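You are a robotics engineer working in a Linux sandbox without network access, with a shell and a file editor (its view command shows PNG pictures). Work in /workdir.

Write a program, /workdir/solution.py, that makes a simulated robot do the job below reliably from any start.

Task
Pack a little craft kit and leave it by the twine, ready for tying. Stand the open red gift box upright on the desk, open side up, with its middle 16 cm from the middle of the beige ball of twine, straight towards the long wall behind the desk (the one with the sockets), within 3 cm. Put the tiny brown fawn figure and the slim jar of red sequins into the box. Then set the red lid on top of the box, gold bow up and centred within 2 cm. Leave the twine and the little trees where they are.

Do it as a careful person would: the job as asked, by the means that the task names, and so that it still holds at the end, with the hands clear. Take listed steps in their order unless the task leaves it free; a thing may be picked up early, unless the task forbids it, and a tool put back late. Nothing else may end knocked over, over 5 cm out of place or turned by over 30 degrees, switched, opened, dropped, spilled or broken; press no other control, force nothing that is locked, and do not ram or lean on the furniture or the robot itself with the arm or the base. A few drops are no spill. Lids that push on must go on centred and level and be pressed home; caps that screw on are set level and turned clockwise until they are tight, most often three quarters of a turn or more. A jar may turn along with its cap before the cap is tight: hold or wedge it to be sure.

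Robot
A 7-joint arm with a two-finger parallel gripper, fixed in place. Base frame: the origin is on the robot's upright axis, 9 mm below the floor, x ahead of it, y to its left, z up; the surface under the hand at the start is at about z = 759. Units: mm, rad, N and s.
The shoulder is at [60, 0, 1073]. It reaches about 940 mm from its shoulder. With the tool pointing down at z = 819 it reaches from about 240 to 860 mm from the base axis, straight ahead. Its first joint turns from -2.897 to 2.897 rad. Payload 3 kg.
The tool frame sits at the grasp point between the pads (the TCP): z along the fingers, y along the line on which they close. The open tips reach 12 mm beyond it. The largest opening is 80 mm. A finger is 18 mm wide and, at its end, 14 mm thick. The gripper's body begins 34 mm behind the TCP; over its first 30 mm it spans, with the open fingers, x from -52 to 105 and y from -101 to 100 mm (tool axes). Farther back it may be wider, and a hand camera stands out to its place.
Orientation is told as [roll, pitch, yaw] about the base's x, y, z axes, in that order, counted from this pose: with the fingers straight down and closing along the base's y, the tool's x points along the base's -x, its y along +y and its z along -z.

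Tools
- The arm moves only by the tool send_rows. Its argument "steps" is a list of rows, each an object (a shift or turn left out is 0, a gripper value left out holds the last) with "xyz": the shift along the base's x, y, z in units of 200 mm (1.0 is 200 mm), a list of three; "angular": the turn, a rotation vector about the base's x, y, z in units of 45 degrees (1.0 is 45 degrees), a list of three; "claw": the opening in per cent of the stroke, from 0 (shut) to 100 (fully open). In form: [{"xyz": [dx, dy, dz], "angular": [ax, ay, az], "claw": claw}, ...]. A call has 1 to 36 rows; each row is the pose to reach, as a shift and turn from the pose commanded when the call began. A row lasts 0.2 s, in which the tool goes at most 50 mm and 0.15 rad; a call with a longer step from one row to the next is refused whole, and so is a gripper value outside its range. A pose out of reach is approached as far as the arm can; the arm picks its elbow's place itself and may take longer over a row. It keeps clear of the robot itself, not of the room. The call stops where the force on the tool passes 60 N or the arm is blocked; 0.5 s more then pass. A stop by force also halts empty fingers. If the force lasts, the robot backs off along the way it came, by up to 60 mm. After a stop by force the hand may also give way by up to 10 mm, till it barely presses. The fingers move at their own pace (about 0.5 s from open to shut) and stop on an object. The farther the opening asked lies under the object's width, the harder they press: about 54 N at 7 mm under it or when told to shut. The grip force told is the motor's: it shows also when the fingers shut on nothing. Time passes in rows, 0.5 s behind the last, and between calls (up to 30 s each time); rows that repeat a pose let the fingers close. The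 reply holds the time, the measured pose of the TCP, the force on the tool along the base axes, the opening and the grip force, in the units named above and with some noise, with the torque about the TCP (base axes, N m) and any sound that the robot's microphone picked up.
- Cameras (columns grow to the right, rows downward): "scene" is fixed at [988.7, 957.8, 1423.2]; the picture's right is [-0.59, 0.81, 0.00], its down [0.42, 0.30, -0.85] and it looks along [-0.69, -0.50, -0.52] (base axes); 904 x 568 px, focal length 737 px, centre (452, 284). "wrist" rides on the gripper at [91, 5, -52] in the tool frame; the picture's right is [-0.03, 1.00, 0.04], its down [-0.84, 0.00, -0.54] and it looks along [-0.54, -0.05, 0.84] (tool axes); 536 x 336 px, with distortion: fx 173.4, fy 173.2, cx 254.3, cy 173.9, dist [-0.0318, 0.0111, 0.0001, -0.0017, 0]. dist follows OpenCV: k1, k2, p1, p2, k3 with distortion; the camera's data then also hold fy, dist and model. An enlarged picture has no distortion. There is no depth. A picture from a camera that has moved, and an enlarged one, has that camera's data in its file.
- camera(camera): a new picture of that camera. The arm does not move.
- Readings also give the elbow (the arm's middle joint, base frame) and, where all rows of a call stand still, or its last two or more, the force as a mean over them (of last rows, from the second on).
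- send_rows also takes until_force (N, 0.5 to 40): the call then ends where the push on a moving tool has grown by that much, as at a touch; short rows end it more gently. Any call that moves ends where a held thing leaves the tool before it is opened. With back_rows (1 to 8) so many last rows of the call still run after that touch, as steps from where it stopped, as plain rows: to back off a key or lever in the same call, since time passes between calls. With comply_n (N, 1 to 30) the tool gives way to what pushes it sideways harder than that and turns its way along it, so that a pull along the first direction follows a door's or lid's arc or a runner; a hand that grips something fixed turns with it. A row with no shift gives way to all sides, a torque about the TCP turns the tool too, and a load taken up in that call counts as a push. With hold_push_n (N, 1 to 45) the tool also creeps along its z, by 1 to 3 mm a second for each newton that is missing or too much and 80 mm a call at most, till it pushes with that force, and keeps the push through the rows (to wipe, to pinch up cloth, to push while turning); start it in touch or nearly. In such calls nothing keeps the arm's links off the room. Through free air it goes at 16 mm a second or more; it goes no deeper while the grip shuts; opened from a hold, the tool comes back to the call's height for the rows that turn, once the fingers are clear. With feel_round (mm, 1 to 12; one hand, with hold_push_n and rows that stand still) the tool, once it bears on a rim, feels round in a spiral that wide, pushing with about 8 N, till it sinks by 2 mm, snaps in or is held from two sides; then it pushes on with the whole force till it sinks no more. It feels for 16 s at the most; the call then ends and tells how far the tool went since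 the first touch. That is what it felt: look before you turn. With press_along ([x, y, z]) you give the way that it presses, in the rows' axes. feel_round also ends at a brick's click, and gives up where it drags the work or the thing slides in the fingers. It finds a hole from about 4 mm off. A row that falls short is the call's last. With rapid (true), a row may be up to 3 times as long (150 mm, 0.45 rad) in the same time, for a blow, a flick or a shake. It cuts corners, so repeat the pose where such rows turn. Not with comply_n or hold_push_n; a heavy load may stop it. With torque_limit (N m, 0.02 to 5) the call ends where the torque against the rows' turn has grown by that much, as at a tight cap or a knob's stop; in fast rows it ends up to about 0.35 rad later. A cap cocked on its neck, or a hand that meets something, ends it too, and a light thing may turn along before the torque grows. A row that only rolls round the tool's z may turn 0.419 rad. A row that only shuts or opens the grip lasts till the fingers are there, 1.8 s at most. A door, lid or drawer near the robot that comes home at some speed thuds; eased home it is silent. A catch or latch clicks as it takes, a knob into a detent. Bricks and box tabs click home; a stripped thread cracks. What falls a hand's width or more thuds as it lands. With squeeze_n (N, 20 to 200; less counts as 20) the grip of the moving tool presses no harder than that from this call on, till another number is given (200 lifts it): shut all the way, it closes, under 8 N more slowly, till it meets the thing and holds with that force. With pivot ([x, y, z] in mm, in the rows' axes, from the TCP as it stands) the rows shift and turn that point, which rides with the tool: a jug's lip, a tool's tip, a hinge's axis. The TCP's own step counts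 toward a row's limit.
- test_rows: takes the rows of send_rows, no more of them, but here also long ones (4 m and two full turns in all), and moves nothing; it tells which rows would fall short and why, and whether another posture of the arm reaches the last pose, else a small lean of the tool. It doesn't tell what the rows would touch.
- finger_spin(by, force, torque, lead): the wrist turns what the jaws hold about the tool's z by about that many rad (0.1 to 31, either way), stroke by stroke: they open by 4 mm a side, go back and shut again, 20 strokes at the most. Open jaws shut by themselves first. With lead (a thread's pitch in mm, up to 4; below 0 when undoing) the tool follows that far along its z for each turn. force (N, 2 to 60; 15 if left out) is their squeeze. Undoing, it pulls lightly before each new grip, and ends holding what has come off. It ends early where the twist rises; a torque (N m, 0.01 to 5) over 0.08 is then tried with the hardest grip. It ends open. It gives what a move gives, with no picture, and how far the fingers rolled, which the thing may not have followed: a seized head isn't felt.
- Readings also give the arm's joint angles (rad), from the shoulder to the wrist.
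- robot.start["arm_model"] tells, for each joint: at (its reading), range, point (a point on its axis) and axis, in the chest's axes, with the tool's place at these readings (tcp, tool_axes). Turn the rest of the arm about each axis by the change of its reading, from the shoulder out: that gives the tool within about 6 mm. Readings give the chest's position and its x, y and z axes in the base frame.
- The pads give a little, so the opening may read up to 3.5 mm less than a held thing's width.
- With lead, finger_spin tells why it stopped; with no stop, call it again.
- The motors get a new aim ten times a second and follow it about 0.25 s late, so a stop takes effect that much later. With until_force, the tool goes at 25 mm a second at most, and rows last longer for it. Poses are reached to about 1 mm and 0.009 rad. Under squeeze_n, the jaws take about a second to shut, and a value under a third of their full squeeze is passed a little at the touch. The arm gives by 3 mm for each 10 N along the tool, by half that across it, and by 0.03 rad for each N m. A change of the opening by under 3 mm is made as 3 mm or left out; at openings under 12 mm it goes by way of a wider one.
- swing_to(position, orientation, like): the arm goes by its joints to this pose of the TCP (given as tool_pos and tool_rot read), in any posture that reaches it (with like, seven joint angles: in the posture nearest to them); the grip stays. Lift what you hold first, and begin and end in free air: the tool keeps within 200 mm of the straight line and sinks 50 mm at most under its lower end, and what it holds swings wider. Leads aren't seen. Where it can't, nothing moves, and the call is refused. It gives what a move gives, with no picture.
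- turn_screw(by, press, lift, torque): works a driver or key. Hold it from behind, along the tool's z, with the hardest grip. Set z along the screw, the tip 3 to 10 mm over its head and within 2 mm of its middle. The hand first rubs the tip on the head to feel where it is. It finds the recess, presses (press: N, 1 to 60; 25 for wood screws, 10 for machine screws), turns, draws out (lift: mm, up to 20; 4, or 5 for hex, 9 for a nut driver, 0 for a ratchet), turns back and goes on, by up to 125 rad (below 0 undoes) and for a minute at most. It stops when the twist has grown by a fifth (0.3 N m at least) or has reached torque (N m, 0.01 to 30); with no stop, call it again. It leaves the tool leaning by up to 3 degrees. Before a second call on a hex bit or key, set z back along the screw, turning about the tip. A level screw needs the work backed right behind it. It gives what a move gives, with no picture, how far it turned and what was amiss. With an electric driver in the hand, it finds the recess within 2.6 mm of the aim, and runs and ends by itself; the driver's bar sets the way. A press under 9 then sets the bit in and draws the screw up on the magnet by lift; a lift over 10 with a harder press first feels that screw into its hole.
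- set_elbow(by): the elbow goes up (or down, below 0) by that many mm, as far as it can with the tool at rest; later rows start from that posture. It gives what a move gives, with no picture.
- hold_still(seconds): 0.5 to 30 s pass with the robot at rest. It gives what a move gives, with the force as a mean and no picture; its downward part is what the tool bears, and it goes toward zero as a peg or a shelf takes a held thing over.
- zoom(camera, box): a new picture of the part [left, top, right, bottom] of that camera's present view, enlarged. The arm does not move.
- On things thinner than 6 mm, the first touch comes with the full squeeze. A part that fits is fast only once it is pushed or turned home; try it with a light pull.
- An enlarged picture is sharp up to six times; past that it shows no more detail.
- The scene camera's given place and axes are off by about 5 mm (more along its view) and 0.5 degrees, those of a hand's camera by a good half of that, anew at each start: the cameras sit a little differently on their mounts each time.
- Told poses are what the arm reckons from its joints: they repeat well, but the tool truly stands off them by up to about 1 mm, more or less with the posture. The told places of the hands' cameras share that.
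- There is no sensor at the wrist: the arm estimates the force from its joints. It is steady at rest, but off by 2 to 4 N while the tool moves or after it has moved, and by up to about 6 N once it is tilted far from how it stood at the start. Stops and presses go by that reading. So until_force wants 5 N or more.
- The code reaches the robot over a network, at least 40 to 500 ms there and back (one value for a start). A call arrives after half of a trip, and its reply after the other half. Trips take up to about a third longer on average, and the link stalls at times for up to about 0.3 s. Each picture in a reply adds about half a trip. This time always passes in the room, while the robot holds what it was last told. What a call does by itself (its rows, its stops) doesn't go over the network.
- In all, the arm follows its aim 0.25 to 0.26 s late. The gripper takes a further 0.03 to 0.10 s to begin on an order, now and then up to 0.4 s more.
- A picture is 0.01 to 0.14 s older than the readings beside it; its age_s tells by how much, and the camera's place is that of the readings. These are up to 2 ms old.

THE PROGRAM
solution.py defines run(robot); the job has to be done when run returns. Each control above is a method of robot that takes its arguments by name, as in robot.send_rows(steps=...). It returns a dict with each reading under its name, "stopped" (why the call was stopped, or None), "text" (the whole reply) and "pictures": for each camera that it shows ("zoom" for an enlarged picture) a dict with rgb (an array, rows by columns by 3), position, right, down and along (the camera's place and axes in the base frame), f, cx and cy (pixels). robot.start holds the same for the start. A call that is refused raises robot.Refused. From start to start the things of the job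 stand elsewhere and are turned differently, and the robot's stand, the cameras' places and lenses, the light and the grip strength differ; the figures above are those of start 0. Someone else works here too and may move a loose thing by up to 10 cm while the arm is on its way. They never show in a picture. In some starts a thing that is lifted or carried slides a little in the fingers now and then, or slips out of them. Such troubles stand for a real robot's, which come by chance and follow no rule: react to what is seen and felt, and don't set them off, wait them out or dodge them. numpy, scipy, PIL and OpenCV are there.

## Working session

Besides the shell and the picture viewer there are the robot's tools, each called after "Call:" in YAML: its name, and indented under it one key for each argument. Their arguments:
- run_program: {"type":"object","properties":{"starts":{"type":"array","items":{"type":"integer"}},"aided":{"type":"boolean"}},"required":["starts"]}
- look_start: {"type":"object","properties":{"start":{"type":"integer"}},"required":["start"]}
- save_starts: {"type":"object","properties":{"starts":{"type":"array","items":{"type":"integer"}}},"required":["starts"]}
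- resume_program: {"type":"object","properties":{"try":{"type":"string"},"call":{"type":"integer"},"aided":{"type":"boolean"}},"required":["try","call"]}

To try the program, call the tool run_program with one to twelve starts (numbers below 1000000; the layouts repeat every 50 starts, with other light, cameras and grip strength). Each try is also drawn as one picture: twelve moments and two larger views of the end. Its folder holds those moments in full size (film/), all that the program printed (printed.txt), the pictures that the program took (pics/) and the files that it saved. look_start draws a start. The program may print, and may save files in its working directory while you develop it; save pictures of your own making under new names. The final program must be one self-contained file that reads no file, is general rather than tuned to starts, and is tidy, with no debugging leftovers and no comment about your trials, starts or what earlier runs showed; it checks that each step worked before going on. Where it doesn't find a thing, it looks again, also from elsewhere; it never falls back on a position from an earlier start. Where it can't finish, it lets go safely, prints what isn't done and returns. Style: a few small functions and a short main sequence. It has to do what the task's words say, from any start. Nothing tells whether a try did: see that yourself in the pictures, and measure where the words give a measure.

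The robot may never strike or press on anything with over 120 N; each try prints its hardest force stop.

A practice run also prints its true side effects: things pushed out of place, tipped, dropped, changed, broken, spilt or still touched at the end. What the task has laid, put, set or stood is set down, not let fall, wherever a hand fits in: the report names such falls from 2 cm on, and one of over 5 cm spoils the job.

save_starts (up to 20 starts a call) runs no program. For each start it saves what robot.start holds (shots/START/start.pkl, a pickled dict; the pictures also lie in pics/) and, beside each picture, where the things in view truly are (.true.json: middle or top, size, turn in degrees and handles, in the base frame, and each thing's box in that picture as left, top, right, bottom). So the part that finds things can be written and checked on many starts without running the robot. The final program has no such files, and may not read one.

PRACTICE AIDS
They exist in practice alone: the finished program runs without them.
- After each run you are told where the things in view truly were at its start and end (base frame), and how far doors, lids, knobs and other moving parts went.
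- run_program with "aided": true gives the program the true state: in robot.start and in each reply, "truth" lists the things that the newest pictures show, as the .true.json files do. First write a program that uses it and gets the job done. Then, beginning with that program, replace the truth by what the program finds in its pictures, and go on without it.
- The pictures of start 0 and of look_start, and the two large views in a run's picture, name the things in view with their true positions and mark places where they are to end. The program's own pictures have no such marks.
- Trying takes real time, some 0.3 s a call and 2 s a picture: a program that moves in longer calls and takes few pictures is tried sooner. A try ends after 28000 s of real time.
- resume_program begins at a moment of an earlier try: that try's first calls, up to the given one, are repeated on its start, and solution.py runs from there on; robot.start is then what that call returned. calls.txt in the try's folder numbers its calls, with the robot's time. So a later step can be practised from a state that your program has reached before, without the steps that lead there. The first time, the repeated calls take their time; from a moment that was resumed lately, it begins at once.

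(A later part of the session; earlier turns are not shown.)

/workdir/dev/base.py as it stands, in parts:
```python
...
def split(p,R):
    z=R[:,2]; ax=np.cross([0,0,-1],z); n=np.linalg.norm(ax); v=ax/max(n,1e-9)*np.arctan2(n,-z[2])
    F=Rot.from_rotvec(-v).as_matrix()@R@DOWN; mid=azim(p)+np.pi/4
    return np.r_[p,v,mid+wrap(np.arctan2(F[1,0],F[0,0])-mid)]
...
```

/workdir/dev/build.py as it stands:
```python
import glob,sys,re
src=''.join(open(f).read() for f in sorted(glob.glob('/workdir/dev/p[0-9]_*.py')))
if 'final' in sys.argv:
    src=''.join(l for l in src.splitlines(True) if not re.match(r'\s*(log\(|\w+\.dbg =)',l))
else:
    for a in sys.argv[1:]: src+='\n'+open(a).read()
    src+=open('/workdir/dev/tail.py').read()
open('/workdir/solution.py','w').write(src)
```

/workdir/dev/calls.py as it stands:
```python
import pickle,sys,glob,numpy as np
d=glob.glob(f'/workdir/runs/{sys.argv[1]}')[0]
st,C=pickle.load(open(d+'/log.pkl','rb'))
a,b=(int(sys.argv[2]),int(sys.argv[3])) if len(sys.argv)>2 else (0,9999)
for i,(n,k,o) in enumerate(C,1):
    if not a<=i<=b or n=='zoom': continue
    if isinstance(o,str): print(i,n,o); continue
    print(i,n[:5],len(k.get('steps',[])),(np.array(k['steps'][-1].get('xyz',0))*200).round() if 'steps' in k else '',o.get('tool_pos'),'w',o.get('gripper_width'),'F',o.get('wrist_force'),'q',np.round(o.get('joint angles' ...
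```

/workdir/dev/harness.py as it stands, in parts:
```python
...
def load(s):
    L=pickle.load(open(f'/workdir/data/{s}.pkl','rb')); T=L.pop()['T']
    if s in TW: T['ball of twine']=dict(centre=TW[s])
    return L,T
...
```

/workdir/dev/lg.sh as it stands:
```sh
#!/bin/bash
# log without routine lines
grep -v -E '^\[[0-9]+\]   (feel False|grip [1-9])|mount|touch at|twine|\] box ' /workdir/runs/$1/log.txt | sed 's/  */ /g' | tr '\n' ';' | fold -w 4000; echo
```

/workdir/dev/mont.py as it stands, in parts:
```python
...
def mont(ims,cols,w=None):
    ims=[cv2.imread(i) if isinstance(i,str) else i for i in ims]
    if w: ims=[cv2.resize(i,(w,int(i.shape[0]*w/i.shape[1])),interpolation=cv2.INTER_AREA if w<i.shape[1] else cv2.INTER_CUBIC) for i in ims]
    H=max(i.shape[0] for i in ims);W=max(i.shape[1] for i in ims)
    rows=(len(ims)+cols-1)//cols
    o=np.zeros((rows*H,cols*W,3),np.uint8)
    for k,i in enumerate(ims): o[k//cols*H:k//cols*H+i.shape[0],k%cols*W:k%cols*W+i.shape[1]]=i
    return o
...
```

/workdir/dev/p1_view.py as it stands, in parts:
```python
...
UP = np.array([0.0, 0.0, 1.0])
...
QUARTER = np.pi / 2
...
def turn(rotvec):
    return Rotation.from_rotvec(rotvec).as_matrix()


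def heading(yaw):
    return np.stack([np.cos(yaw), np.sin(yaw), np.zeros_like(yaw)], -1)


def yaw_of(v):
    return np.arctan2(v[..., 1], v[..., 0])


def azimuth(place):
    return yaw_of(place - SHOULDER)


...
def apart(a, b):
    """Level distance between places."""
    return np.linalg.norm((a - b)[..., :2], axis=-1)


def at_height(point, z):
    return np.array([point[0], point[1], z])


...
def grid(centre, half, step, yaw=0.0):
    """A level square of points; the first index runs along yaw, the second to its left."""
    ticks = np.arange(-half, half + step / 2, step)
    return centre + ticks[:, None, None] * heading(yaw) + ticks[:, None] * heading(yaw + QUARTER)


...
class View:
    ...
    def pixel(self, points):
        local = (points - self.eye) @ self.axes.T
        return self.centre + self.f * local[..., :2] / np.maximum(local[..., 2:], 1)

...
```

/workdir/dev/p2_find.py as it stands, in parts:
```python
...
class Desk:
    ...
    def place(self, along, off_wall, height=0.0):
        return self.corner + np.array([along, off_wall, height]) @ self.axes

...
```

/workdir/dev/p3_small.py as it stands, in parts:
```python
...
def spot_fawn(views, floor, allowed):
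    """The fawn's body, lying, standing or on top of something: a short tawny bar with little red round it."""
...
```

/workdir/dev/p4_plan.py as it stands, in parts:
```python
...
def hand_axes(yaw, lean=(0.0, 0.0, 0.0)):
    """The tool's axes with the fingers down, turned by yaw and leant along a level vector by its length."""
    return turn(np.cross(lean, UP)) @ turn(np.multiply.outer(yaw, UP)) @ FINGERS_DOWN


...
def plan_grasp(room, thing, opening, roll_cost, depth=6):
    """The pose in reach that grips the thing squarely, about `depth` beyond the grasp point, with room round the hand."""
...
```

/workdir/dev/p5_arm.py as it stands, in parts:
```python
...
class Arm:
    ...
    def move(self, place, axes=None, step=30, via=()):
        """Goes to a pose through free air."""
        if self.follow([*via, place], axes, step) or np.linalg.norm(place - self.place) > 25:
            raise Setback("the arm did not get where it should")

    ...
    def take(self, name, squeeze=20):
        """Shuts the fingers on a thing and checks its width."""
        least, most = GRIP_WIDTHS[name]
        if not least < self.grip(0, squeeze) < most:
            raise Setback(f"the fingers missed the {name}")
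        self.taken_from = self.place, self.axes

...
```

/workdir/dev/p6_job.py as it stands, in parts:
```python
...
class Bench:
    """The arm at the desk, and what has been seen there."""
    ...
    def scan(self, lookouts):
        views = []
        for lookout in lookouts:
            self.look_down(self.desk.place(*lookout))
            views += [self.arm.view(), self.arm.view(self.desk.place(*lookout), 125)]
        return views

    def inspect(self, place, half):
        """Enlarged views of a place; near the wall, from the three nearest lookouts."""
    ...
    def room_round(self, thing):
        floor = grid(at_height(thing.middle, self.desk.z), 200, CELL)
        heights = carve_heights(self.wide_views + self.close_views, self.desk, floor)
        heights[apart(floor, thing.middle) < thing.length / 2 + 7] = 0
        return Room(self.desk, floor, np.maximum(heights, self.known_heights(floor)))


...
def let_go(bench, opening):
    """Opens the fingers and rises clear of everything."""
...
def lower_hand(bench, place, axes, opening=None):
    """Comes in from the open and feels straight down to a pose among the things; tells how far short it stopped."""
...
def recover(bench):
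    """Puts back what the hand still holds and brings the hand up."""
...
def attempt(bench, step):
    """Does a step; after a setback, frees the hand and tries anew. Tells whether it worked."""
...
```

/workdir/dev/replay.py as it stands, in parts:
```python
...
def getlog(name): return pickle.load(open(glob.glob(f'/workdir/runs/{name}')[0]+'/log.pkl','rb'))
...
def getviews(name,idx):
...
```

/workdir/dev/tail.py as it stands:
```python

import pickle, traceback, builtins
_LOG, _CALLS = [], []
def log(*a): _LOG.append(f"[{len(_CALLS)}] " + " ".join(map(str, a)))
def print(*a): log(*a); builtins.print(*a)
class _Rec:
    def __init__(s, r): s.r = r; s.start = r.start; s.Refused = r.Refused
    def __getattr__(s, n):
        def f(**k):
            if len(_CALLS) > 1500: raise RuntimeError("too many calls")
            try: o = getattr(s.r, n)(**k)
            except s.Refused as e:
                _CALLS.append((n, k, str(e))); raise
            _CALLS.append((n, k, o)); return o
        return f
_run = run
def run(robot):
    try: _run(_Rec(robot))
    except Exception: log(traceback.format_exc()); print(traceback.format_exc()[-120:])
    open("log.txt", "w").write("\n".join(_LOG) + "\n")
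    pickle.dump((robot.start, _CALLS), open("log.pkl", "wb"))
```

View /tmp/a.png

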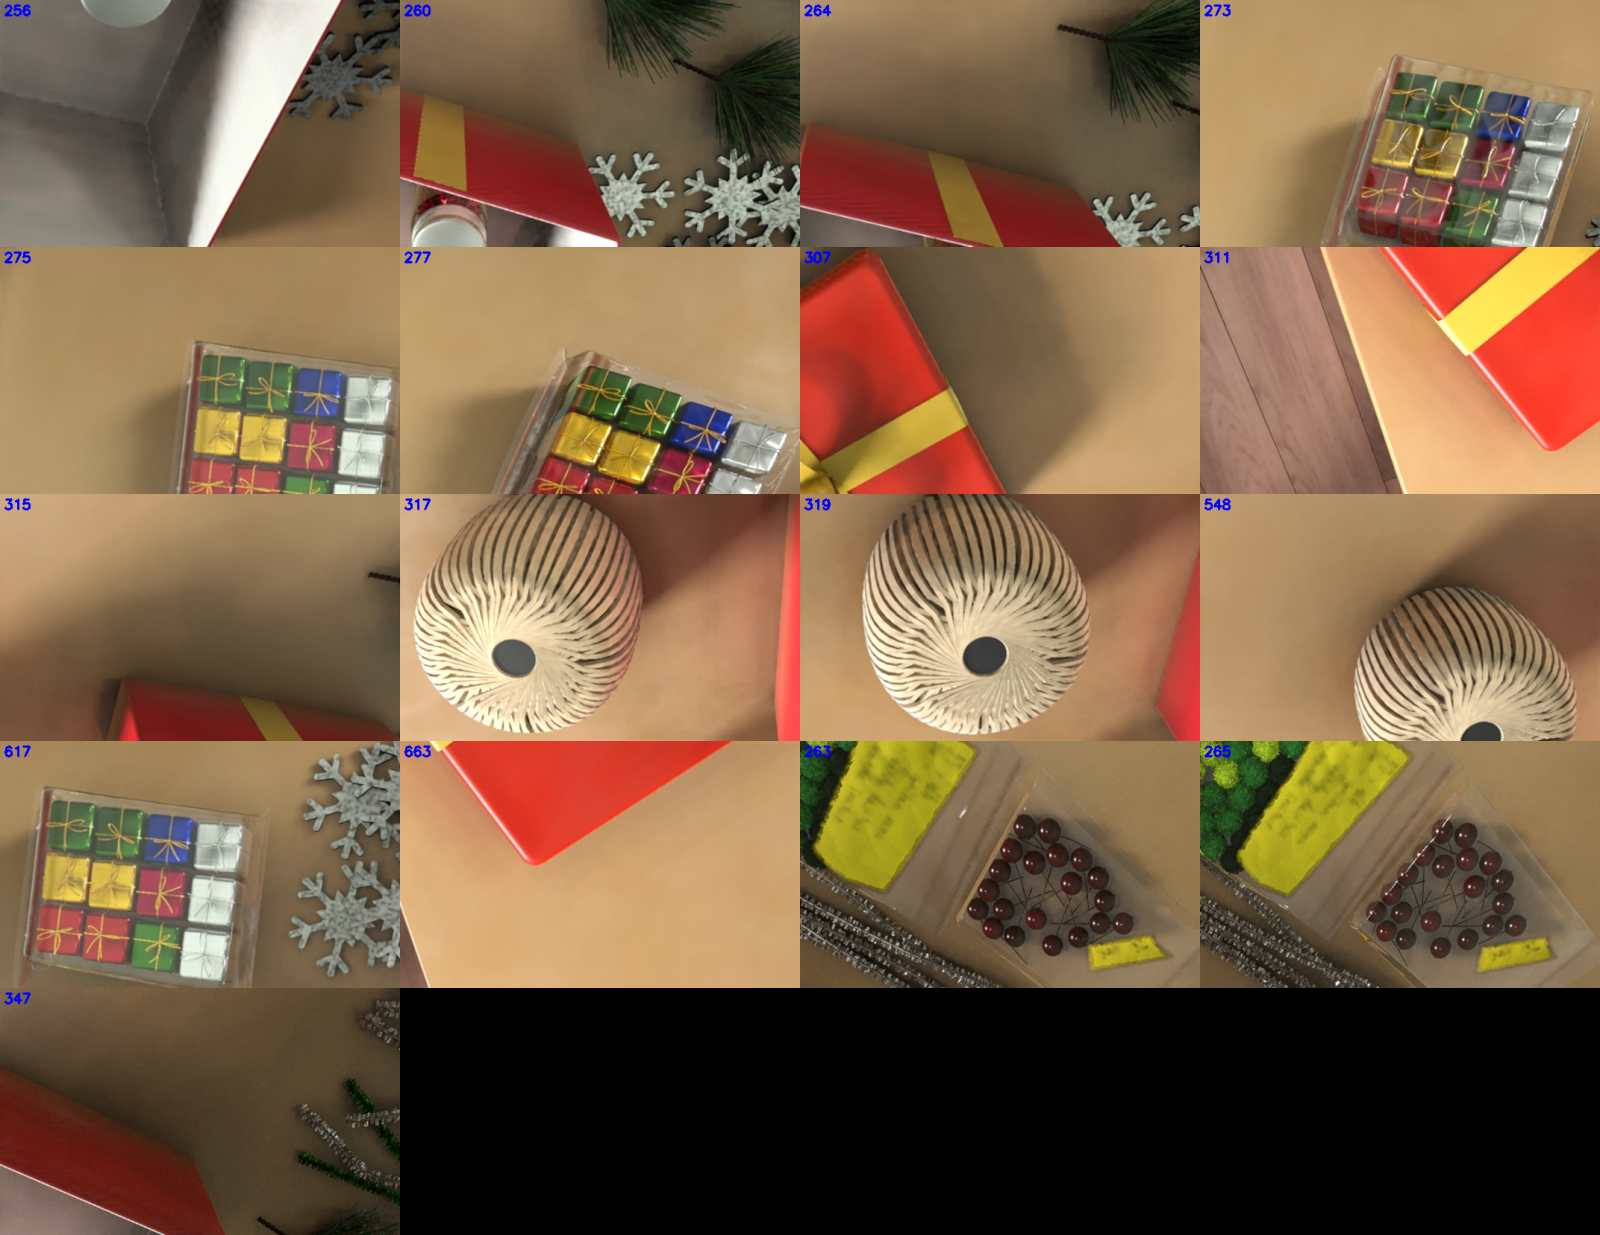

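```bash
cd /workdir/runs; ls; for d in 02*; do echo -n "$d: "; grep -c cand $d/log.txt; done 2>/dev/null | tr '\n' ' '; du -sh .; cat /workdir/dev/harness.py /workdir/dev/mont.py; cat /workdir/dev/x2.py
```

```text
002_start1
003_start0
004_start0
005_start0
006_start1
006_start3
007_start0
007_start10
007_start2
007_start4
007_start5
007_start6
007_start7
007_start8
007_start9
008_start11
008_start12
008_start13
008_start14
008_start15
008_start16
008_start17
008_start18
008_start19
009_start2
010_start2
011_start6
012_start3
013_start3
014_start3
015_start3
016_start0
016_start3
017_start0
017_start3
018_start1
019_start1
020_start2
021_start1
021_start2
021_start4
021_start5
021_start6
021_start7
022_start13
022_start14
022_start15
022_start8
023_start5
024_start2
025_start2
026_start13
026_start15
026_start8
027_start15
027_start8
020_start2: 0 021_start1: 0 021_start2: 0 021_start4: 0 021_start5: 0 021_start6: 0 021_start7: 0 022_start13: 0 022_start14: 0 022_start15: 0 022_start8: 0 023_start5: 0 024_start2: 0 025_start2: 0 026_start13: 0 026_start15: 0 026_start8: 0 027_start15: 52 027_start8: 13 3.2G	.
import sys,pickle,glob,time,warnings
sys.path.insert(0,'/workdir/dev')
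from mont import mont
log=print
for f in sorted(glob.glob('/workdir/dev/p[0-9]_*.py')): exec(compile(open(f).read(),f,'exec'))
np.set_printoptions(suppress=True,linewidth=200,precision=2)
TW={2:[759,83,774],6:[568,439,784]}
MOUNT=pickle.load(open('/workdir/data/mount.pkl','rb'))
def load(s):
    L=pickle.load(open(f'/workdir/data/{s}.pkl','rb')); T=L.pop()['T']
    if s in TW: T['ball of twine']=dict(centre=TW[s])
    return L,T
def mkview(l,m):
    v=View(l['pic']); v.correct(m); v.tag=l['tag']
    for lo,hi in(([-11,37,-40],[11,58,14]),([-11,-58,-40],[11,-37,14]),([-13,45,-40],[13,70,-15]),([-13,-70,-40],[13,-45,-15]),([-22,-110,-60],[22,110,-31])):
        v.hide(np.array(list(itertools.product(*zip(lo,hi))))@l['R'].T+l['p'])
    return v
def views(s,L,*tags,m=None): return [mkview(l,MOUNT[s] if m is None else m) for l in L if l['tag'] in tags]
def true_desk(T):
    d=Desk.__new__(Desk); dk=T['craft desk']; d.yaw=np.radians(dk['yaw']); d.z=dk['top'][2]; d.depth=942
    d.to_wall=heading(d.yaw+QUARTER); d.corner=np.array(dk['top'])-850*heading(d.yaw)+355*d.to_wall; d.axes=np.array([heading(d.yaw),-d.to_wall,UP]); return d
import cv2,sys,numpy as np
def mont(ims,cols,w=None):
    ims=[cv2.imread(i) if isinstance(i,str) else i for i in ims]
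    if w: ims=[cv2.resize(i,(w,int(i.shape[0]*w/i.shape[1])),interpolation=cv2.INTER_AREA if w<i.shape[1] else cv2.INTER_CUBIC) for i in ims]
    H=max(i.shape[0] for i in ims);W=max(i.shape[1] for i in ims)
    rows=(len(ims)+cols-1)//cols
    o=np.zeros((rows*H,cols*W,3),np.uint8)
    for k,i in enumerate(ims): o[k//cols*H:k//cols*H+i.shape[0],k%cols*W:k%cols*W+i.shape[1]]=i
    return o
if __name__=='__main__':
    cv2.imwrite(sys.argv[1],mont(sys.argv[4:],int(sys.argv[2]),int(sys.argv[3])))
def tf():
    for n,k,o in _CALLS[::-1][:7]:
        for t in (o.get('truth') or []) if n=='zoom' else []:
            if 'fawn' in t['name']: return t
def run(robot):
    b=Bench(robot); b.survey(); base=at_height(b.find_box().top,b.desk.z)+[60,0,0]; place_box(b); arm=b.arm; d=b.desk
    f=b.find_small(spot_fawn,'fawn'); g=plan_grasp(b.room_round(f),f,34,6,12); take(b,g,(1.5,29),'fawn')
    home=base; p=at_height(home,g.place[2]); b.travel(p+130*UP,g.axes); arm.move(p+10*UP); arm.feel(p-2*UP); let_go(b,34)
    for lean,psi in [(0,0),(0,0),(25,0),(25,30),(25,-30),(0,45),(0,-45),(35,0),(25,60),(25,-60),(0,90),(25,90),(0,90),(35,90)]:
        W=[]
        try:
            V=b.face(home,70); t=tf()
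            if t is None: b.overview(azimuth(home)+np.array([-.5,0,.5])); t=tf()
            if t is None: print('lost'); return
            home=at_height(t['centre'],d.z)
            if d.local(home)[1]<420: print('clutter'); return
            V=b.face(home,50); q,f=spot_fawn(V,grid(home,25,0.7),True)
            h=f.middle[2]-d.z; yaw=handy_yaw(f.yaw+np.radians(psi),home,np.pi); ax=hand_axes(yaw,-np.radians(lean)*heading(yaw))
            off=np.array([0,0,6.]) if h>10 else np.array([0,0,9.]) if lean==0 else np.array([-5.5,0,10.])
            g=Grasp(f.middle-ax@off,ax,34,5)
            b.travel(g.place+140*UP,ax); arm.grip(34); arm.feel(g.place+20*UP,ax); arm.feel(g.place,ax)
            if h<10: arm.feel(g.place-4*UP,ax,1)
            arm.take((1.5,30),20,'fawn'); p=arm.place; W=[arm.width]
            arm.move(p+20*UP); arm.view(arm.place+8*ax[:,2],25); log('pic')
            p=at_height(base,p[2])
            for k in range(10):
                arm.move(p+(20+100*(k<1 and apart(home,base)>80))*UP+(k%2)*np.array([0,60,0]),step=20); W.append(arm.width)
            arm.move(p+8*UP); x='ok'
        except Setback as e: x=str(e)[-12:]
        print(f'h{h:.0f} q{q:.2f}',lean,psi,W[:2],W[-1:],len(W),x)
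        let_go(b,34)
```

```bash
cd /workdir/runs; for d in 02[0-6]*; do echo -n "$d: "; grep cand $d/log.txt | grep -E ' 21(\.0)?$' | head -8 | sed 's/  */ /g; s/cand //' | tr '\n' ';' ; echo; done 2>/dev/null
```

```text
020_start2: 
021_start1: 
021_start2: 
021_start4: 
021_start5: 
021_start6: 
021_start7: 
022_start13: 
022_start14: 
022_start15: 
022_start8: 
023_start5: 
024_start2: 
025_start2: 
026_start13: 
026_start15: 
026_start8: 
```

```bash
cd /workdir/dev; cat > c1.py <<'E'
from replay import *
import os
def uv(v):
    L=np.log(v.smooth+8); u=L[...,0]-L[...,1]; w=L[...,1]-L[...,2]
    r,g,b=cv2.split(v.smooth); wood=v.open&(v.warm>0.08)&(g-b>0.4*(r-g))
    return u-np.median(u[wood]),w-np.median(w[wood]),np.median(u[wood]),np.median(w[wood])
ims=[]
for name in sorted(os.path.basename(p) for p in glob.glob('/workdir/runs/02[1267]*')):
    s=int(name.split('start')[1]); L,T=load(s); f=[np.array(t['centre']) for n,t in T.items() if 'fawn' in n][0]
    st,C=getlog(name); V=getviews(name,range(130,215))
    V=[v for v in V if (np.abs(v.pixel(f)-[268,168])<[200,120]).all()]
    if not V: continue
    v=max(V,key=lambda v:v.f/np.linalg.norm(v.eye-f)); u,w,u0,w0=uv(v); x,y=v.pixel(f).astype(int); sl=np.s_[y-45:y+45,x-45:x+45]
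    m=u[sl]>0.15
    print(name,v.i,'px/mm %.1f'%(v.f/np.linalg.norm(v.eye-f)),'wood %.2f %.2f'%(u0,w0),m.sum(),'u',np.percentile(u[sl][m],[20,50,80]) if m.any() else 0,'v',np.percentile(w[sl][m],[10,50,90]) if m.any() else 0)
    ims.append(np.ascontiguousarray(v.rgb[sl][...,::-1]))
cv2.imwrite('/tmp/a.png',mont(ims,8,180))
E
OMP_NUM_THREADS=1 python3 c1.py
```

```text
021_start1 147 px/mm 3.4 wood 0.14 0.39 1087 u [0.21 0.3  0.37] v [-0.07  0.15  0.39]
021_start2 144 px/mm 3.6 wood 0.17 0.46 1493 u [0.23 0.31 0.39] v [-0.19  0.03  0.29]
021_start4 143 px/mm 3.6 wood 0.11 0.33 1434 u [0.22 0.31 0.38] v [-0.08  0.12  0.46]
021_start5 137 px/mm 1.3 wood 0.11 0.27 140 u [0.18 0.21 0.24] v [-0.05  0.02  0.11]
021_start6 174 px/mm 3.7 wood 0.08 0.32 1249 u [0.19 0.26 0.34] v [-0.09  0.08  0.32]
021_start7 169 px/mm 3.6 wood 0.09 0.29 1428 u [0.19 0.27 0.38] v [-0.1   0.07  0.47]
022_start13 191 px/mm 3.3 wood 0.16 0.30 1149 u [0.21 0.28 0.34] v [-0.03  0.16  0.38]
022_start14 150 px/mm 3.0 wood 0.14 0.23 1322 u [0.2  0.28 0.36] v [-0.08  0.12  0.32]
022_start8 189 px/mm 3.5 wood 0.19 0.37 1167 u [0.22 0.3  0.4 ] v [-0.12  0.05  0.33]
026_start13 178 px/mm 3.0 wood 0.16 0.30 922 u [0.2  0.27 0.33] v [-0.03  0.16  0.35]
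026_start15 183 px/mm 2.3 wood 0.17 0.34 331 u [0.17 0.22 0.28] v [-0.07  0.05  0.2 ]
026_start8 177 px/mm 3.1 wood 0.19 0.37 951 u [0.21 0.29 0.39] v [-0.11  0.05  0.29]
027_start15 187 px/mm 3.1 wood 0.16 0.34 852 u [0.2  0.27 0.36] v [-0.09  0.09  0.43]
027_start8 191 px/mm 3.2 wood 0.19 0.37 973 u [0.22 0.29 0.38] v [-0.12  0.05  0.28]
```

View /tmp/a.png

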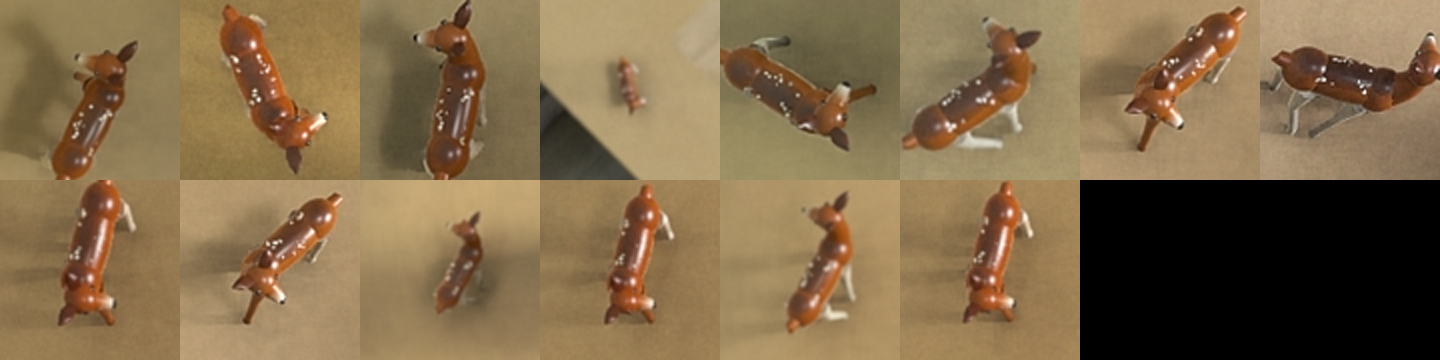

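```bash
cd /workdir/runs; for d in 02[1236]*; do echo -n "$d: "; grep -E '\] fawn|slipped|not found' $d/log.txt | head -9 | sed 's/  */ /g; s/fawn //' | cut -c1-70| tr '\n' ';' ; echo; done 2>/dev/null
```

```text
021_start1: [147] 0.47 0.69 [348.4 527.9 763.9] [53. 91. 15.] 34.0;
021_start2: [144] 0.47 0.73 [388.6 645.2 757. ] [137. 63. 15.] 80.0;
021_start4: [143] 0.57 0.73 [ 16.9 750.6 759. ] [162. 48. 15.] 69.0;
021_start5: [149] Setback: the jar was not found.;[199] Setback: the jar was not found.;[249] Setback: the jar was not found.;[299] Setback: the jar was not found.;
021_start6: [176] 0.35 0.70 [ 24.1 792.6 763.4] [200. 44. 15.] 138.0;
021_start7: [64] Setback: a thing slipped out of the fingers.;[76] refind the open box was not found;[169] 0.33 0.67 [ 32.1 828.3 771.4] [251. 26. 15.] 29.0;[191] Setback: the slipped out of the fingers.;[233] 0.12 0.04 [477.5 617.4 760.4] [422. 489. 4.] 178.0;[270] 0.13 0.42 [ 67.6 900. 771.4] [327. 0. 15.] 149.0;[310] 0.12 0.42 [ 68.3 899.3 771.4] [327. 1. 15.] 149.0;[350] 0.12 0.42 [ 67.6 900. 771.4] [327. 0. 15.] 149.0;[390] 0.13 0.15 [195.7 835.6 760.4] [373. 136. 4.] 52.0;
022_start13: [150] 0.47 0.58 [148.7 898.8 758. ] [353. 84. 15.] 34.0;[191] 0.48 0.59 [148.7 898.8 758. ] [353. 84. 15.] 34.0;[232] 0.47 0.56 [148.7 898.1 758. ] [352. 84. 15.] 34.0;[273] 0.47 0.59 [149.4 898.8 758. ] [353. 84. 15.] 34.0;[314] 0.45 0.60 [149.4 898.8 758. ] [353. 84. 15.] 34.0;
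022_start14: [150] 0.47 0.62 [101.1 891.3 764.5] [361. 94. 15.] 160.0;[168] Setback: a thing slipped out of the fingers.;[206] 0.11 0.10 [157.6 845.5 764.5] [372. 165. 15.] 0.0;[243] 0.10 0.09 [164.7 846.1 753.5] [378. 170. 4.] 166.0;[243] Setback: the was not found.;[283] 0.11 0.10 [157.6 845.5 764.5] [372. 165. 15.] 0.0;[320] 0.09 0.08 [157.6 845.5 764.5] [372. 165. 15.] 0.0;[320] Setback: the was not found.;[360] 0.11 0.09 [157.6 845.5 764.5] [372. 165. 15.] 0.0;
022_start15: 
022_start8: [149] 0.36 0.62 [ 35.4 902.8 769.7] [287. 40. 15.] 69.0;[189] 0.37 0.63 [ 35.4 903.5 769.7] [288. 40. 15.] 69.0;[229] 0.38 0.64 [ 35.4 902.8 769.7] [287. 40. 15.] 69.0;[269] 0.36 0.63 [ 35.4 902.8 769.7] [287. 40. 15.] 69.0;[309] 0.37 0.63 [ 35.4 902.8 769.7] [287. 40. 15.] 69.0;
023_start5: [115] 0.49 0.69 [369.1 502.9 762.7] [ 24. 199. 15.] 63.0;
026_start13: [178] 0.43 0.57 [149.1 899.2 757.3] [354. 84. 15.] 34.0;[242] 0.49 0.61 [150.4 852.4 757.3] [323. 120. 15.] 23.0;
026_start15: [129] refind the open box was not found;[139] Setback: the open box was not found.;[200] refind the open box was not found;[210] Setback: the open box was not found.;[262] Setback: a thing slipped out of the fingers.;[339] Setback: the jar was not found.;[415] Setback: the jar was not found.;
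026_start8: [177] 0.39 0.68 [ 34.8 901. 770.8] [285. 41. 15.] 69.0;[186] Setback: a thing slipped out of the fingers.;[226] 0.38 0.68 [ 34.8 901. 770.8] [285. 41. 15.] 69.0;[289] 0.31 0.28 [186. 900.7 780.8] [393. 147. 25.] 52.0;[294] 0.30 0.36 [ 80. 609.1 759.8] [113. 280. 4.] 132.0;[413] Setback: the lid was not found.;
```

```bash
cd /workdir/dev; cat > x3.py <<'E'
def tf(word,n=60):
    for _,k,o in _CALLS[::-1][:n]:
        for t in (o.get('truth') or []) if _=='zoom' and not isinstance(o,str) else []:
            if word in t['name']: return t
def sample(b,word,half):
    d=b.desk; a=len(_CALLS); b.close_views=b.scan(b.LOOKOUTS+b.FARTHER); t=tf(word,len(_CALLS)-a)
    if t is None: return None
    c=np.array(t['centre']); m=len(_CALLS); V=b.inspect(c+[3,-2,0],half)
    log('DATA',(word,a,m,len(_CALLS),c.tolist(),t.get('tilt'),b.box.top.tolist(),float(b.box.yaw),b.twine.tolist())); return c,V
def run(robot):
    b=Bench(robot)
    for s in (Bench.survey,place_box,pack_jar):
        if not attempt(b,s): print('fail'); return
    arm,d=b.arm,b.desk; rg=np.random.default_rng(int(b.twine[0]))
    spots=[(rg.uniform(60,200),rg.uniform(35,50)),(rg.uniform(60,260),rg.uniform(480,600)),(rg.uniform(120,330),rg.uniform(190,380))]
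    for spot in spots+[None]:
        r=sample(b,'fawn',51)
        if r is None or spot is None: break
        c,V=r; P=grid(at_height(c,d.z),35,0.7); q,f=spot_fawn(V,P,apart(P,c)<15)
        try:
            room=b.room_round(f); g=plan_grasp(room,f,34,12)
            if g.gap<0: print('noroom'); break
            take(b,'fawn',g); arm.move(g.place+135*UP)
            p=d.place(*spot,42); ax=hand_axes(d.yaw+QUARTER+np.pi,0.3*d.to_wall) if spot[1]<100 else hand_axes(azimuth(p))
            lower_hand(b,p,ax); let_go(b,34)
        except Setback as e: print(e); recover(b)
    try:
        g=b.packed['jar']; take(b,'jar',g); arm.move(g.place+135*UP); p=d.place(rg.uniform(100,250),rg.uniform(350,600),62)
        ax=turn(0.7*np.cross(heading(azimuth(p)),UP))@turn((azimuth(p)-yaw_of(g.axes[:,2])+np.pi)*UP)@g.axes
        lower_hand(b,p,ax); let_go(b,46); sample(b,'sequin',90)
    except Setback as e: print(e)
E
python3 build.py x3.py; python3 -c "
import pickle;L=pickle.load(open('/workdir/data/3.pkl','rb'));print(list(L[-1]['T']))"
```

```text
['gift box', 'fawn figurine', 'sequin jar', 'box lid', 'craft desk', 'pine pick', 'white pom-pom', 'neon yellow pom-pom', 'fir sprig', 'mini gift parcel', 'glitter snowflake', 'frosted bottle-brush tree', 'sequin jar cap', 'leaning frosted bottle-brush tree', 'blue bottle-brush tree', 'mini teal bottle-brush tree', 'tall green bottle-brush tree', 'berry zip bag', 'wired craft berry', 'tinsel pipe cleaner', 'ball of twine', 'sponge']
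```

Call:
run_program:
  starts: [9,10,11,12,16,17]
  aided: true

```text
start 9: the program ran to its end; ended at 787 s after 550 calls; force stops 0; side effects: fawn on the floor; picture: runs/028_start9/film.png
truly, at the start (base frame, mm): gift box middle [424.0, 97.0, 808.0], turned 6.0 degrees; craft desk top [1122.0, 361.0, 760.0], turned 6.0 degrees; fawn figurine middle [471.0, 611.0, 774.0], turned -120.0 degrees; sequin jar middle [538.0, 574.0, 798.0], turned -8.0 degrees; box lid middle [606.0, -228.0, 785.0], turned -175.0 degrees; berry zip bag middle [351.0, 394.0, 763.0]; pom-pom zip bag middle [381.0, 287.0, 763.0]; tinsel pipe cleaner middle [407.0, 379.0, 765.0]; tinsel pipe cleaner middle [413.0, 353.0, 764.0]; tall green bottle-brush tree middle [352.0, 508.0, 808.0], turned 6.0 degrees; tinsel pipe cleaner middle [414.0, 357.0, 762.0]; white pom-pom middle [419.0, 278.0, 765.0], turned 6.0 degrees; tinsel pipe cleaner middle [431.0, 373.0, 763.0]; white pom-pom middle [360.0, 228.0, 765.0], turned 6.0 degrees; tinsel pipe cleaner middle [444.0, 358.0, 763.0]; tinsel pipe cleaner middle [464.0, 347.0, 767.0]
truly, at the end (base frame, mm): gift box middle [545.0, 157.0, 808.0], turned 6.0 degrees; craft desk top [1122.0, 361.0, 760.0], turned 6.0 degrees; sequin jar middle [511.0, 194.0, 802.0], turned 120.0 degrees; box lid middle [606.0, -228.0, 785.0], turned -175.0 degrees; sequin jar cap middle [493.0, 186.0, 831.0], turned 120.0 degrees; ball of twine middle [561.0, -3.0, 793.0], turned 6.0 degrees; pine pick middle [589.0, 279.0, 776.0], turned 6.0 degrees; pine pick middle [539.0, 284.0, 776.0], turned 6.0 degrees; white pom-pom middle [426.0, 250.0, 764.0], turned 6.0 degrees; white pom-pom middle [417.0, 246.0, 765.0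], turned 6.0 degrees; white pom-pom middle [408.0, 243.0, 764.0], turned 6.0 degrees; white pom-pom middle [421.0, 258.0, 764.0], turned 6.0 degrees; white pom-pom middle [413.0, 255.0, 764.0], turned 6.0 degrees; white pom-pom middle [399.0, 240.0, 764.0], turned 6.0 degrees; neon yellow pom-pom middle [422.0, 268.0, 765.0], turned 6.0 degrees; white pom-pom middle [401.0, 250.0, 764.0], turned 6.0 degrees
the fingers missed the fawn
the fingers missed the fawn

start 10: the program did not end by itself; ended at 611 s after 411 calls; force stops 0; side effects: none; picture: runs/028_start10/film.png
truly, at the start (base frame, mm): gift box middle [482.0, 82.0, 794.0], turned 4.0 degrees; craft desk top [1184.0, 333.0, 746.0], turned 4.0 degrees; fawn figurine middle [398.0, 539.0, 760.0], turned -89.0 degrees; sequin jar middle [625.0, 549.0, 784.0], turned 18.0 degrees; box lid middle [696.0, -185.0, 772.0], turned 165.0 degrees; white pom-pom middle [420.0, 214.0, 751.0], turned 4.0 degrees; white pom-pom middle [431.0, 217.0, 751.0], turned 4.0 degrees; white pom-pom middle [424.0, 224.0, 751.0], turned 4.0 degrees; white pom-pom middle [441.0, 220.0, 751.0], turned 4.0 degrees; white pom-pom middle [417.0, 230.0, 751.0], turned 4.0 degrees; white pom-pom middle [433.0, 227.0, 750.0], turned 4.0 degrees; white pom-pom middle [450.0, 223.0, 750.0], turned 4.0 degrees; white pom-pom middle [426.0, 233.0, 751.0], turned 4.0 degrees; white pom-pom middle [444.0, 230.0, 750.0], turned 4.0 degrees; white pom-pom middle [459.0, 226.0, 751.0], turned 4.0 degrees; white pom-pom middle [436.0, 235.0, 751.0], turned 4.0 degrees
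truly, at the end (base frame, mm): gift box middle [636.0, 142.0, 794.0], turned 4.0 degrees; fawn figurine middle [414.0, 584.0, 750.0], turned 176.0 degrees; sequin jar middle [646.0, 104.0, 788.0], turned 31.0 degrees; box lid middle [696.0, -185.0, 772.0], turned 165.0 degrees; tall green bottle-brush tree middle [418.0, 495.0, 796.0], turned 4.0 degrees; leaning frosted bottle-brush tree middle [467.0, 514.0, 793.0], turned 4.0 degrees; frosted bottle-brush tree middle [512.0, 529.0, 794.0], turned 4.0 degrees; blue bottle-brush tree middle [551.0, 566.0, 783.0], turned 10.0 degrees; mini teal bottle-brush tree middle [531.0, 483.0, 764.0], turned -9.0 degrees; mini teal bottle-brush tree middle [581.0, 516.0, 765.0], turned 4.0 degrees; berry zip bag middle [414.0, 380.0, 749.0]; wired craft berry middle [412.0, 376.0, 751.0], turned -35.0 degrees; wired craft berry middle [413.0, 372.0, 751.0], turned -117.0 degrees; wired craft berry middle [420.0, 372.0, 751.0], turned -155.0 degrees; wired craft berry middle [406.0, 374.0, 751.0], turned -9.0 degrees; fir sprig middle [578.0, 463.0, 753.0], turned 4.0 degrees
Setback: a thing slipped out of the fingers.
Setback: a thing slipped out of the fingers.
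Setback: a thing slipped out of the fingers.
a thing slipped out of the fingers

start 11: the program ran to its end; ended at 825 s after 531 calls; force stops 1, the hardest at 121 N; side effects: none; picture: runs/028_start11/film.png
truly, at the start (base frame, mm): gift box middle [299.0, 297.0, 802.0], turned 123.0 degrees; fawn figurine middle [29.0, 495.0, 768.0], turned 13.0 degrees; sequin jar middle [154.0, 763.0, 792.0], turned 24.0 degrees; box lid middle [389.0, 106.0, 780.0], turned -155.0 degrees; tall green bottle-brush tree middle [22.0, 616.0, 805.0], turned 39.0 degrees; wired craft berry middle [98.0, 483.0, 758.0], turned -25.0 degrees; berry zip bag middle [84.0, 521.0, 757.0]; wired craft berry middle [94.0, 517.0, 758.0], turned -120.0 degrees; leaning frosted bottle-brush tree middle [52.0, 660.0, 802.0], turned 39.0 degrees; tinsel pipe cleaner middle [152.0, 535.0, 763.0]; dark green pom-pom middle [151.0, 432.0, 759.0], turned 39.0 degrees; tinsel pipe cleaner middle [159.0, 520.0, 758.0]; pom-pom zip bag middle [169.0, 447.0, 757.0]; light green pom-pom middle [160.0, 422.0, 759.0], turned 39.0 degrees; tinsel pipe cleaner middle [157.0, 524.0, 756.0]; neon yellow pom-pom middle [174.0, 431.0, 759.0], turned 39.0 degrees
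truly, at the end (base frame, mm): gift box middle [424.0, 450.0, 802.0], turned 130.0 degrees; craft desk top [744.0, 920.0, 754.0], turned 39.0 degrees; fawn figurine middle [239.0, 523.0, 762.0], turned 50.0 degrees; sequin jar middle [317.0, 374.0, 769.0], turned 145.0 degrees; box lid middle [389.0, 106.0, 780.0], turned -155.0 degrees; sequin jar cap middle [296.0, 345.0, 769.0], turned 145.0 degrees; ball of twine middle [527.0, 328.0, 786.0], turned 39.0 degrees; white pom-pom middle [229.0, 431.0, 758.0], turned 61.0 degrees; white pom-pom middle [224.0, 423.0, 758.0], turned 57.0 degrees; white pom-pom middle [234.0, 439.0, 758.0], turned 60.0 degrees; white pom-pom middle [219.0, 416.0, 758.0], turned 58.0 degrees; white pom-pom middle [213.0, 408.0, 758.0], turned 62.0 degrees; white pom-pom middle [207.0, 400.0, 759.0], turned 62.0 degrees; white pom-pom middle [201.0, 391.0, 759.0], turned 64.0 degrees; white pom-pom middle [215.0, 424.0, 758.0], turned 57.0 degrees; white pom-pom middle [221.0, 435.0, 758.0], turned 56.0 degrees
the arm did not get where it should

start 12: the program did not end by itself; ended at 385 s after 278 calls; force stops 0; side effects: none; picture: runs/028_start12/film.png
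truly, at the start (base frame, mm): gift box middle [480.0, -14.0, 802.0], turned -4.0 degrees; craft desk top [1208.0, 236.0, 753.0], turned 0.0 degrees; fawn figurine middle [577.0, 399.0, 767.0], turned 19.0 degrees; sequin jar middle [667.0, 498.0, 791.0], turned 1.0 degrees; box lid middle [521.0, -204.0, 779.0], turned 128.0 degrees; ball of twine middle [754.0, -83.0, 791.0], turned 0.0 degrees
truly, at the end (base frame, mm): gift box middle [754.0, 78.0, 802.0], turned 0.0 degrees; fawn figurine middle [495.0, 541.0, 756.0], turned -20.0 degrees; sequin jar middle [791.0, 70.0, 795.0], turned -31.0 degrees; box lid middle [521.0, -204.0, 779.0], turned 128.0 degrees; tall green bottle-brush tree middle [457.0, 461.0, 803.0], turned 0.0 degrees; leaning frosted bottle-brush tree middle [508.0, 476.0, 800.0], turned 0.0 degrees; frosted bottle-brush tree middle [555.0, 488.0, 802.0], turned 0.0 degrees; blue bottle-brush tree middle [606.0, 533.0, 790.0], turned 5.0 degrees; mini teal bottle-brush tree middle [595.0, 465.0, 772.0], turned 0.0 degrees; mini teal bottle-brush tree middle [622.0, 468.0, 773.0], turned 0.0 degrees; berry zip bag middle [445.0, 347.0, 757.0]; wired craft berry middle [436.0, 342.0, 758.0], turned -14.0 degrees; fir sprig middle [615.0, 416.0, 761.0], turned 0.0 degrees; wired craft berry middle [431.0, 337.0, 758.0], turned 8.0 degrees; tinsel pipe cleaner middle [505.0, 329.0, 759.0]; wired craft berry middle [441.0, 327.0, 758.0], turned -13.0 degrees

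start 16: the program ran to its end; ended at 764 s after 530 calls; force stops 1, the hardest at 121 N; side effects: none; picture: runs/028_start16/film.png
truly, at the start (base frame, mm): gift box middle [486.0, 78.0, 807.0], turned -79.0 degrees; craft desk top [1167.0, 348.0, 758.0], turned 1.0 degrees; fawn figurine middle [336.0, 593.0, 772.0], turned 108.0 degrees; sequin jar middle [607.0, 584.0, 797.0], turned -5.0 degrees; box lid middle [606.0, -127.0, 784.0], turned -102.0 degrees; white pom-pom middle [397.0, 271.0, 764.0], turned 1.0 degrees; white pom-pom middle [408.0, 273.0, 764.0], turned 1.0 degrees; white pom-pom middle [418.0, 275.0, 764.0], turned 1.0 degrees; white pom-pom middle [404.0, 289.0, 764.0], turned 1.0 degrees; white pom-pom middle [428.0, 278.0, 763.0], turned 1.0 degrees; white pom-pom middle [431.0, 287.0, 764.0], turned 1.0 degrees; white pom-pom middle [437.0, 280.0, 763.0], turned 1.0 degrees; neon yellow pom-pom middle [417.0, 312.0, 763.0], turned 1.0 degrees; white pom-pom middle [447.0, 282.0, 763.0], turned 1.0 degrees; white pom-pom middle [456.0, 284.0, 764.0], turned 1.0 degrees; dark green pom-pom middle [399.0, 326.0, 764.0], turned 1.0 degrees
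truly, at the end (base frame, mm): gift box middle [769.0, 209.0, 807.0], turned -88.0 degrees; craft desk top [1167.0, 348.0, 758.0], turned 1.0 degrees; fawn figurine middle [568.0, 439.0, 772.0], turned -152.0 degrees; sequin jar middle [521.0, 191.0, 774.0], turned 108.0 degrees; box lid middle [606.0, -127.0, 784.0], turned -102.0 degrees; sequin jar cap middle [488.0, 180.0, 774.0], turned 108.0 degrees; white pom-pom middle [465.0, 287.0, 764.0], turned 1.0 degrees; pine pick middle [580.0, 313.0, 775.0], turned 1.0 degrees; white pom-pom middle [456.0, 284.0, 764.0], turned 1.0 degrees; pine pick middle [629.0, 305.0, 776.0], turned 1.0 degrees; white pom-pom middle [447.0, 282.0, 763.0], turned 1.0 degrees; white pom-pom middle [437.0, 280.0, 763.0], turned 1.0 degrees; white pom-pom middle [461.0, 296.0, 763.0], turned 1.0 degrees; white pom-pom middle [452.0, 293.0, 763.0], turned 1.0 degrees; white pom-pom middle [428.0, 278.0, 763.0], turned 1.0 degrees; white pom-pom middle [440.0, 289.0, 763.0], turned 1.0 degrees
the arm did not get where it should

start 17: the program ran to its end; ended at 708 s after 509 calls; force stops 1, the hardest at 102 N; side effects: none; picture: runs/028_start17/film.png
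truly, at the start (base frame, mm): gift box middle [651.0, -22.0, 807.0], turned 179.0 degrees; craft desk top [1234.0, 236.0, 759.0], turned 0.0 degrees; fawn figurine middle [709.0, 489.0, 772.0], turned 83.0 degrees; sequin jar middle [677.0, 510.0, 797.0], turned -3.0 degrees; box lid middle [491.0, -241.0, 785.0], turned -147.0 degrees; ball of twine middle [785.0, -70.0, 791.0], turned 0.0 degrees; tinsel pipe cleaner middle [420.0, 126.0, 770.0]
truly, at the end (base frame, mm): gift box middle [786.0, 88.0, 807.0], turned 179.0 degrees; craft desk top [1234.0, 236.0, 759.0], turned 0.0 degrees; fawn figurine middle [611.0, 23.0, 763.0], turned -40.0 degrees; sequin jar middle [593.0, 133.0, 774.0], turned 108.0 degrees; box lid middle [491.0, -241.0, 785.0], turned -147.0 degrees; sequin jar cap middle [559.0, 122.0, 774.0], turned 108.0 degrees; pine pick middle [649.0, 219.0, 776.0], turned 1.0 degrees; white pom-pom middle [531.0, 196.0, 764.0], turned 0.0 degrees; pine pick middle [696.0, 209.0, 776.0], turned -1.0 degrees; white pom-pom middle [522.0, 193.0, 764.0], turned 0.0 degrees; white pom-pom middle [513.0, 191.0, 763.0], turned 0.0 degrees; white pom-pom middle [527.0, 205.0, 763.0], turned 0.0 degrees; white pom-pom middle [503.0, 189.0, 763.0], turned 0.0 degrees; white pom-pom middle [518.0, 202.0, 763.0], turned 0.0 degrees; neon yellow pom-pom middle [528.0, 215.0, 764.0], turned 0.0 degrees; white pom-pom middle [507.0, 198.0, 763.0], turned 0.0 degrees
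the arm did not get where it should
the fingers missed the fawn
```

```bash
cd /workdir/dev; for s in 11 16 17; do n=$(grep "did not get" ../runs/028_start$s/log.txt | head -1 | sed 's/\[\([0-9]*\)\].*/\1/'); echo "== $s"; python3 calls.py 028_start$s $((n-5)) $((n+1)); done; for s in 10 12; do tail -5 ../runs/028_start$s/log.txt | cut -c1-200; cat ../runs/028_start$s/printed.txt | tail -3; ls ../runs/028_start$s; done; ./lg.sh 028_start9 | cut -c1-2500
```

```text
== 11
214 send_ 6 [ 0. -1. -5.] [30.7, 500.6, 766.3] w 34.9 F [-0.5, 0.7, 3.3] q [1.6, 0.5, 0.0, 2.4, -0.0, 0.3, 1.3] stopped in row 6: the force on the tool changed by
215 send_ 2 0 [30.1, 499.8, 766.7] w 6.1 F [-0.9, 0.7, 2.5] q [1.6, 0.5, 0.0, 2.4, -0.1, 0.3, 1.3] 
216 send_ 5 [  0.  -0. 133.] [31.0, 499.5, 899.9] w 6.1 F [-1.6, 1.3, 0.4] q [1.6, 0.1, 0.1, 2.4, -0.0, 0.6, 1.3] 
217 send_ 3 [ 0.  0. 82.] [30.4, 498.7, 981.8] w 6.1 F [-0.7, 2.9, 0.0] q [1.5, -0.0, 0.1, 2.3, 0.0, 0.8, 1.3] 
218 swing 0  [131.2, 584.2, 981.6] w 6.1 F [-1.9, 2.0, -0.4] q [1.3, 0.2, 0.1, 2.2, 0.3, 0.6, 2.0] 
219 send_ 6 [-107.  131.  -33.] [33.9, 703.1, 952.2] w 6.1 F [2.3, -3.1, 2.2] q [2.0, 0.5, -0.4, 1.7, 0.6, 0.7, 2.1] stopped in row 6: the force on the tool passed its
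220 send_ 1 [0. 0. 0.] [33.9, 703.0, 952.4] w 6.1 F [1.1, -3.5, 2.3] q [2.0, 0.5, -0.4, 1.7, 0.6, 0.7, 2.1] 
== 16
219 send_ 4 [ -1.  -0. -19.] [334.4, 595.9, 777.6] w 33.9 F [0.3, -1.6, -0.3] q [1.1, 0.8, 0.0, 1.8, -0.0, 0.6, -0.8] 
220 send_ 2 0 [334.3, 596.0, 777.8] w 5.8 F [0.6, -1.6, -0.3] q [1.1, 0.8, 0.0, 1.8, -0.0, 0.6, -0.8] 
221 send_ 5 [  0.   0. 134.] [334.6, 596.2, 912.2] w 5.8 F [-1.3, -0.3, -1.3] q [1.1, 0.5, 0.1, 1.8, -0.0, 0.9, -0.8] 
222 send_ 6 [   3. -141.   74.] [338.0, 455.2, 985.9] w 5.8 F [-1.0, -0.8, -1.6] q [1.0, 0.1, 0.1, 2.2, 0.0, 0.9, -1.0] 
223 swing 0  [395.4, 456.5, 986.6] w 5.8 F [2.9, -0.9, 0.6] q [-0.5, 0.6, 1.4, 2.3, -0.6, 0.7, -3.4] 
224 send_ 6 [ -4. 159. -33.] [390.9, 610.1, 954.1] w 5.8 F [1.4, 0.4, 0.4] q [0.2, 0.8, 1.0, 1.8, -0.7, 0.7, -3.3] stopped in row 6: the force on the tool passed its
225 send_ 1 [0. 0. 0.] [391.3, 610.1, 953.9] w 5.8 F [0.7, -0.4, 0.1] q [0.2, 0.8, 1.0, 1.8, -0.7, 0.7, -3.3] 
== 17
211 send_ 4 [ -1.  -0. -19.] [709.8, 489.9, 781.1] w 35.0 F [0.3, -1.0, 1.5] q [0.6, 1.1, 0.0, 1.1, -0.0, 0.6, -0.1] 
212 send_ 2 0 [709.8, 489.7, 781.2] w 5.3 F [0.2, -1.2, 1.0] q [0.6, 1.1, 0.0, 1.1, -0.0, 0.6, -0.1] stopped in row 1: the held thing left the tool; th
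213 send_ 5 [  0.   0. 134.] [709.2, 489.4, 914.6] w 5.7 F [0.6, -0.5, -0.2] q [0.6, 0.9, 0.0, 1.2, -0.0, 0.8, -0.1] 
214 send_ 5 [  -1. -126.   74.] [709.4, 363.8, 989.1] w 5.7 F [1.0, 0.4, 1.6] q [0.4, 0.6, 0.1, 1.6, 0.0, 0.8, -0.3] 
215 swing 0  [583.1, 365.1, 988.9] w 5.7 F [1.0, 0.0, 0.8] q [0.3, 0.3, 0.2, 2.0, 0.3, 0.8, 2.0] 
216 send_ 6 [  1. 168. -33.] [584.2, 520.5, 957.8] w 5.7 F [-0.2, -3.4, 1.4] q [0.9, 0.6, -0.1, 1.6, 0.4, 0.8, 2.1] stopped in row 6: the force on the tool passed its
217 send_ 1 [0. 0. 0.] [584.2, 520.2, 957.9] w 5.7 F [-0.4, -0.6, 0.9] q [0.9, 0.6, -0.1, 1.6, 0.4, 0.8, 2.1] 
Setback: a thing slipped out of the fingers.
Setback: a thing slipped out of the fingers.
a thing slipped out of the fingers
calls.txt
film
film.png
pics
printed.txt
solution.py
calls.txt
film
film.png
pics
printed.txt
solution.py
[47] feel True [ 0.1 -0.1 18.4];[63] grip 0 2.9;[67] feel True [0.2 0.1 6.7];[118] cand 0.52 was 0.52 close 0.51 [350. 168. 14.] 97.0 60;[128] cand 0.48 was 0.48 close 0.71 [291. 88. 75.] 0.0 29.0;[128] grasp gap 12.3 mid [ 0. -0. 6.] lean 7 roll -0.00 along 0.94;[128] release rise [0.] z [ 0.02 0.12 -0.99] [ 8. 38. -26.];[128] lift 25;[136] grip 0 27.4;[139] rim [30 26 30 19];[140] feel True [0.3 0.1 5.1];[149] gain [186 318];[214] DATA ('fawn', 149, 206, 214, [471.0, 611.0, 774.0], 0, [543.1728829177805, 155.51259969021157, 857.7638679222185], 0.10141650660418125, [559.9122058997442, -4.9063022786098145, 827.7112438255605]);[214] grasp gap 11.9 mid [-0. 0. 6.] lean 14 roll 0.10 along 0.42;[222] grip 0 6.0;[227] feel True [ 3.1 -25.5 19.7];[228] feel True [ 3.8 -26.2 135.3];[229] feel True [ 3.7 -26.4 155.5];[303] DATA ('fawn', 232, 291, 303, [-18.0, 510.0, 14.0], 92, [543.1728829177805, 155.51259969021157, 857.7638679222185], 0.10141650660418125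, [559.9122058997442, -4.9063022786098145, 827.7112438255605]);[303] grasp gap 12.1 mid [ 0. -0. 10.] lean 0 roll 0.00 along 0.05;[312] grip 0 0.0;[312] the fingers missed the fawn;[386] DATA ('fawn', 315, 374, 386, [-18.0, 510.0, 14.0], 92, [543.1728829177805, 155.51259969021157, 857.7638679222185], 0.10141650660418125, [559.9122058997442, -4.9063022786098145, 827.7112438255605]);[386] grasp gap 12.1 mid [ 0. -0. 10.] lean 0 roll 0.00 along 0.05;[395] grip 0 0.0;[395] the fingers missed the fawn;[469] DATA ('fawn', 398, 457, 469, [-18.0, 510.0, 14.0], 92, [543.1728829177805, 155.51259969021157, 857.7638679222185], 0.10141650660418125, [559.9122058997442, -4.9063022786098145, 827.7112438255605]);[477] grip 0 27.4;[483] feel True [ 0.1 0.4 31. ];[484] feel True [-0.2 0.7 51. ];[550] DATA ('sequin', 487, 546, 550, [511.0, 194.0, 802.0], 34, [543.1728829177805, 155.51259969021157, 857.7638679222185], 0.10141650660418125, [559.9122058997442, -4.9063022786098145, 827.7112438255605]);tail: cannot open '../runs/028_start10/log.txt' for reading: No such file or directory
tail: cannot open '../runs/028_start12/log.txt' for reading: No such file or directory
```

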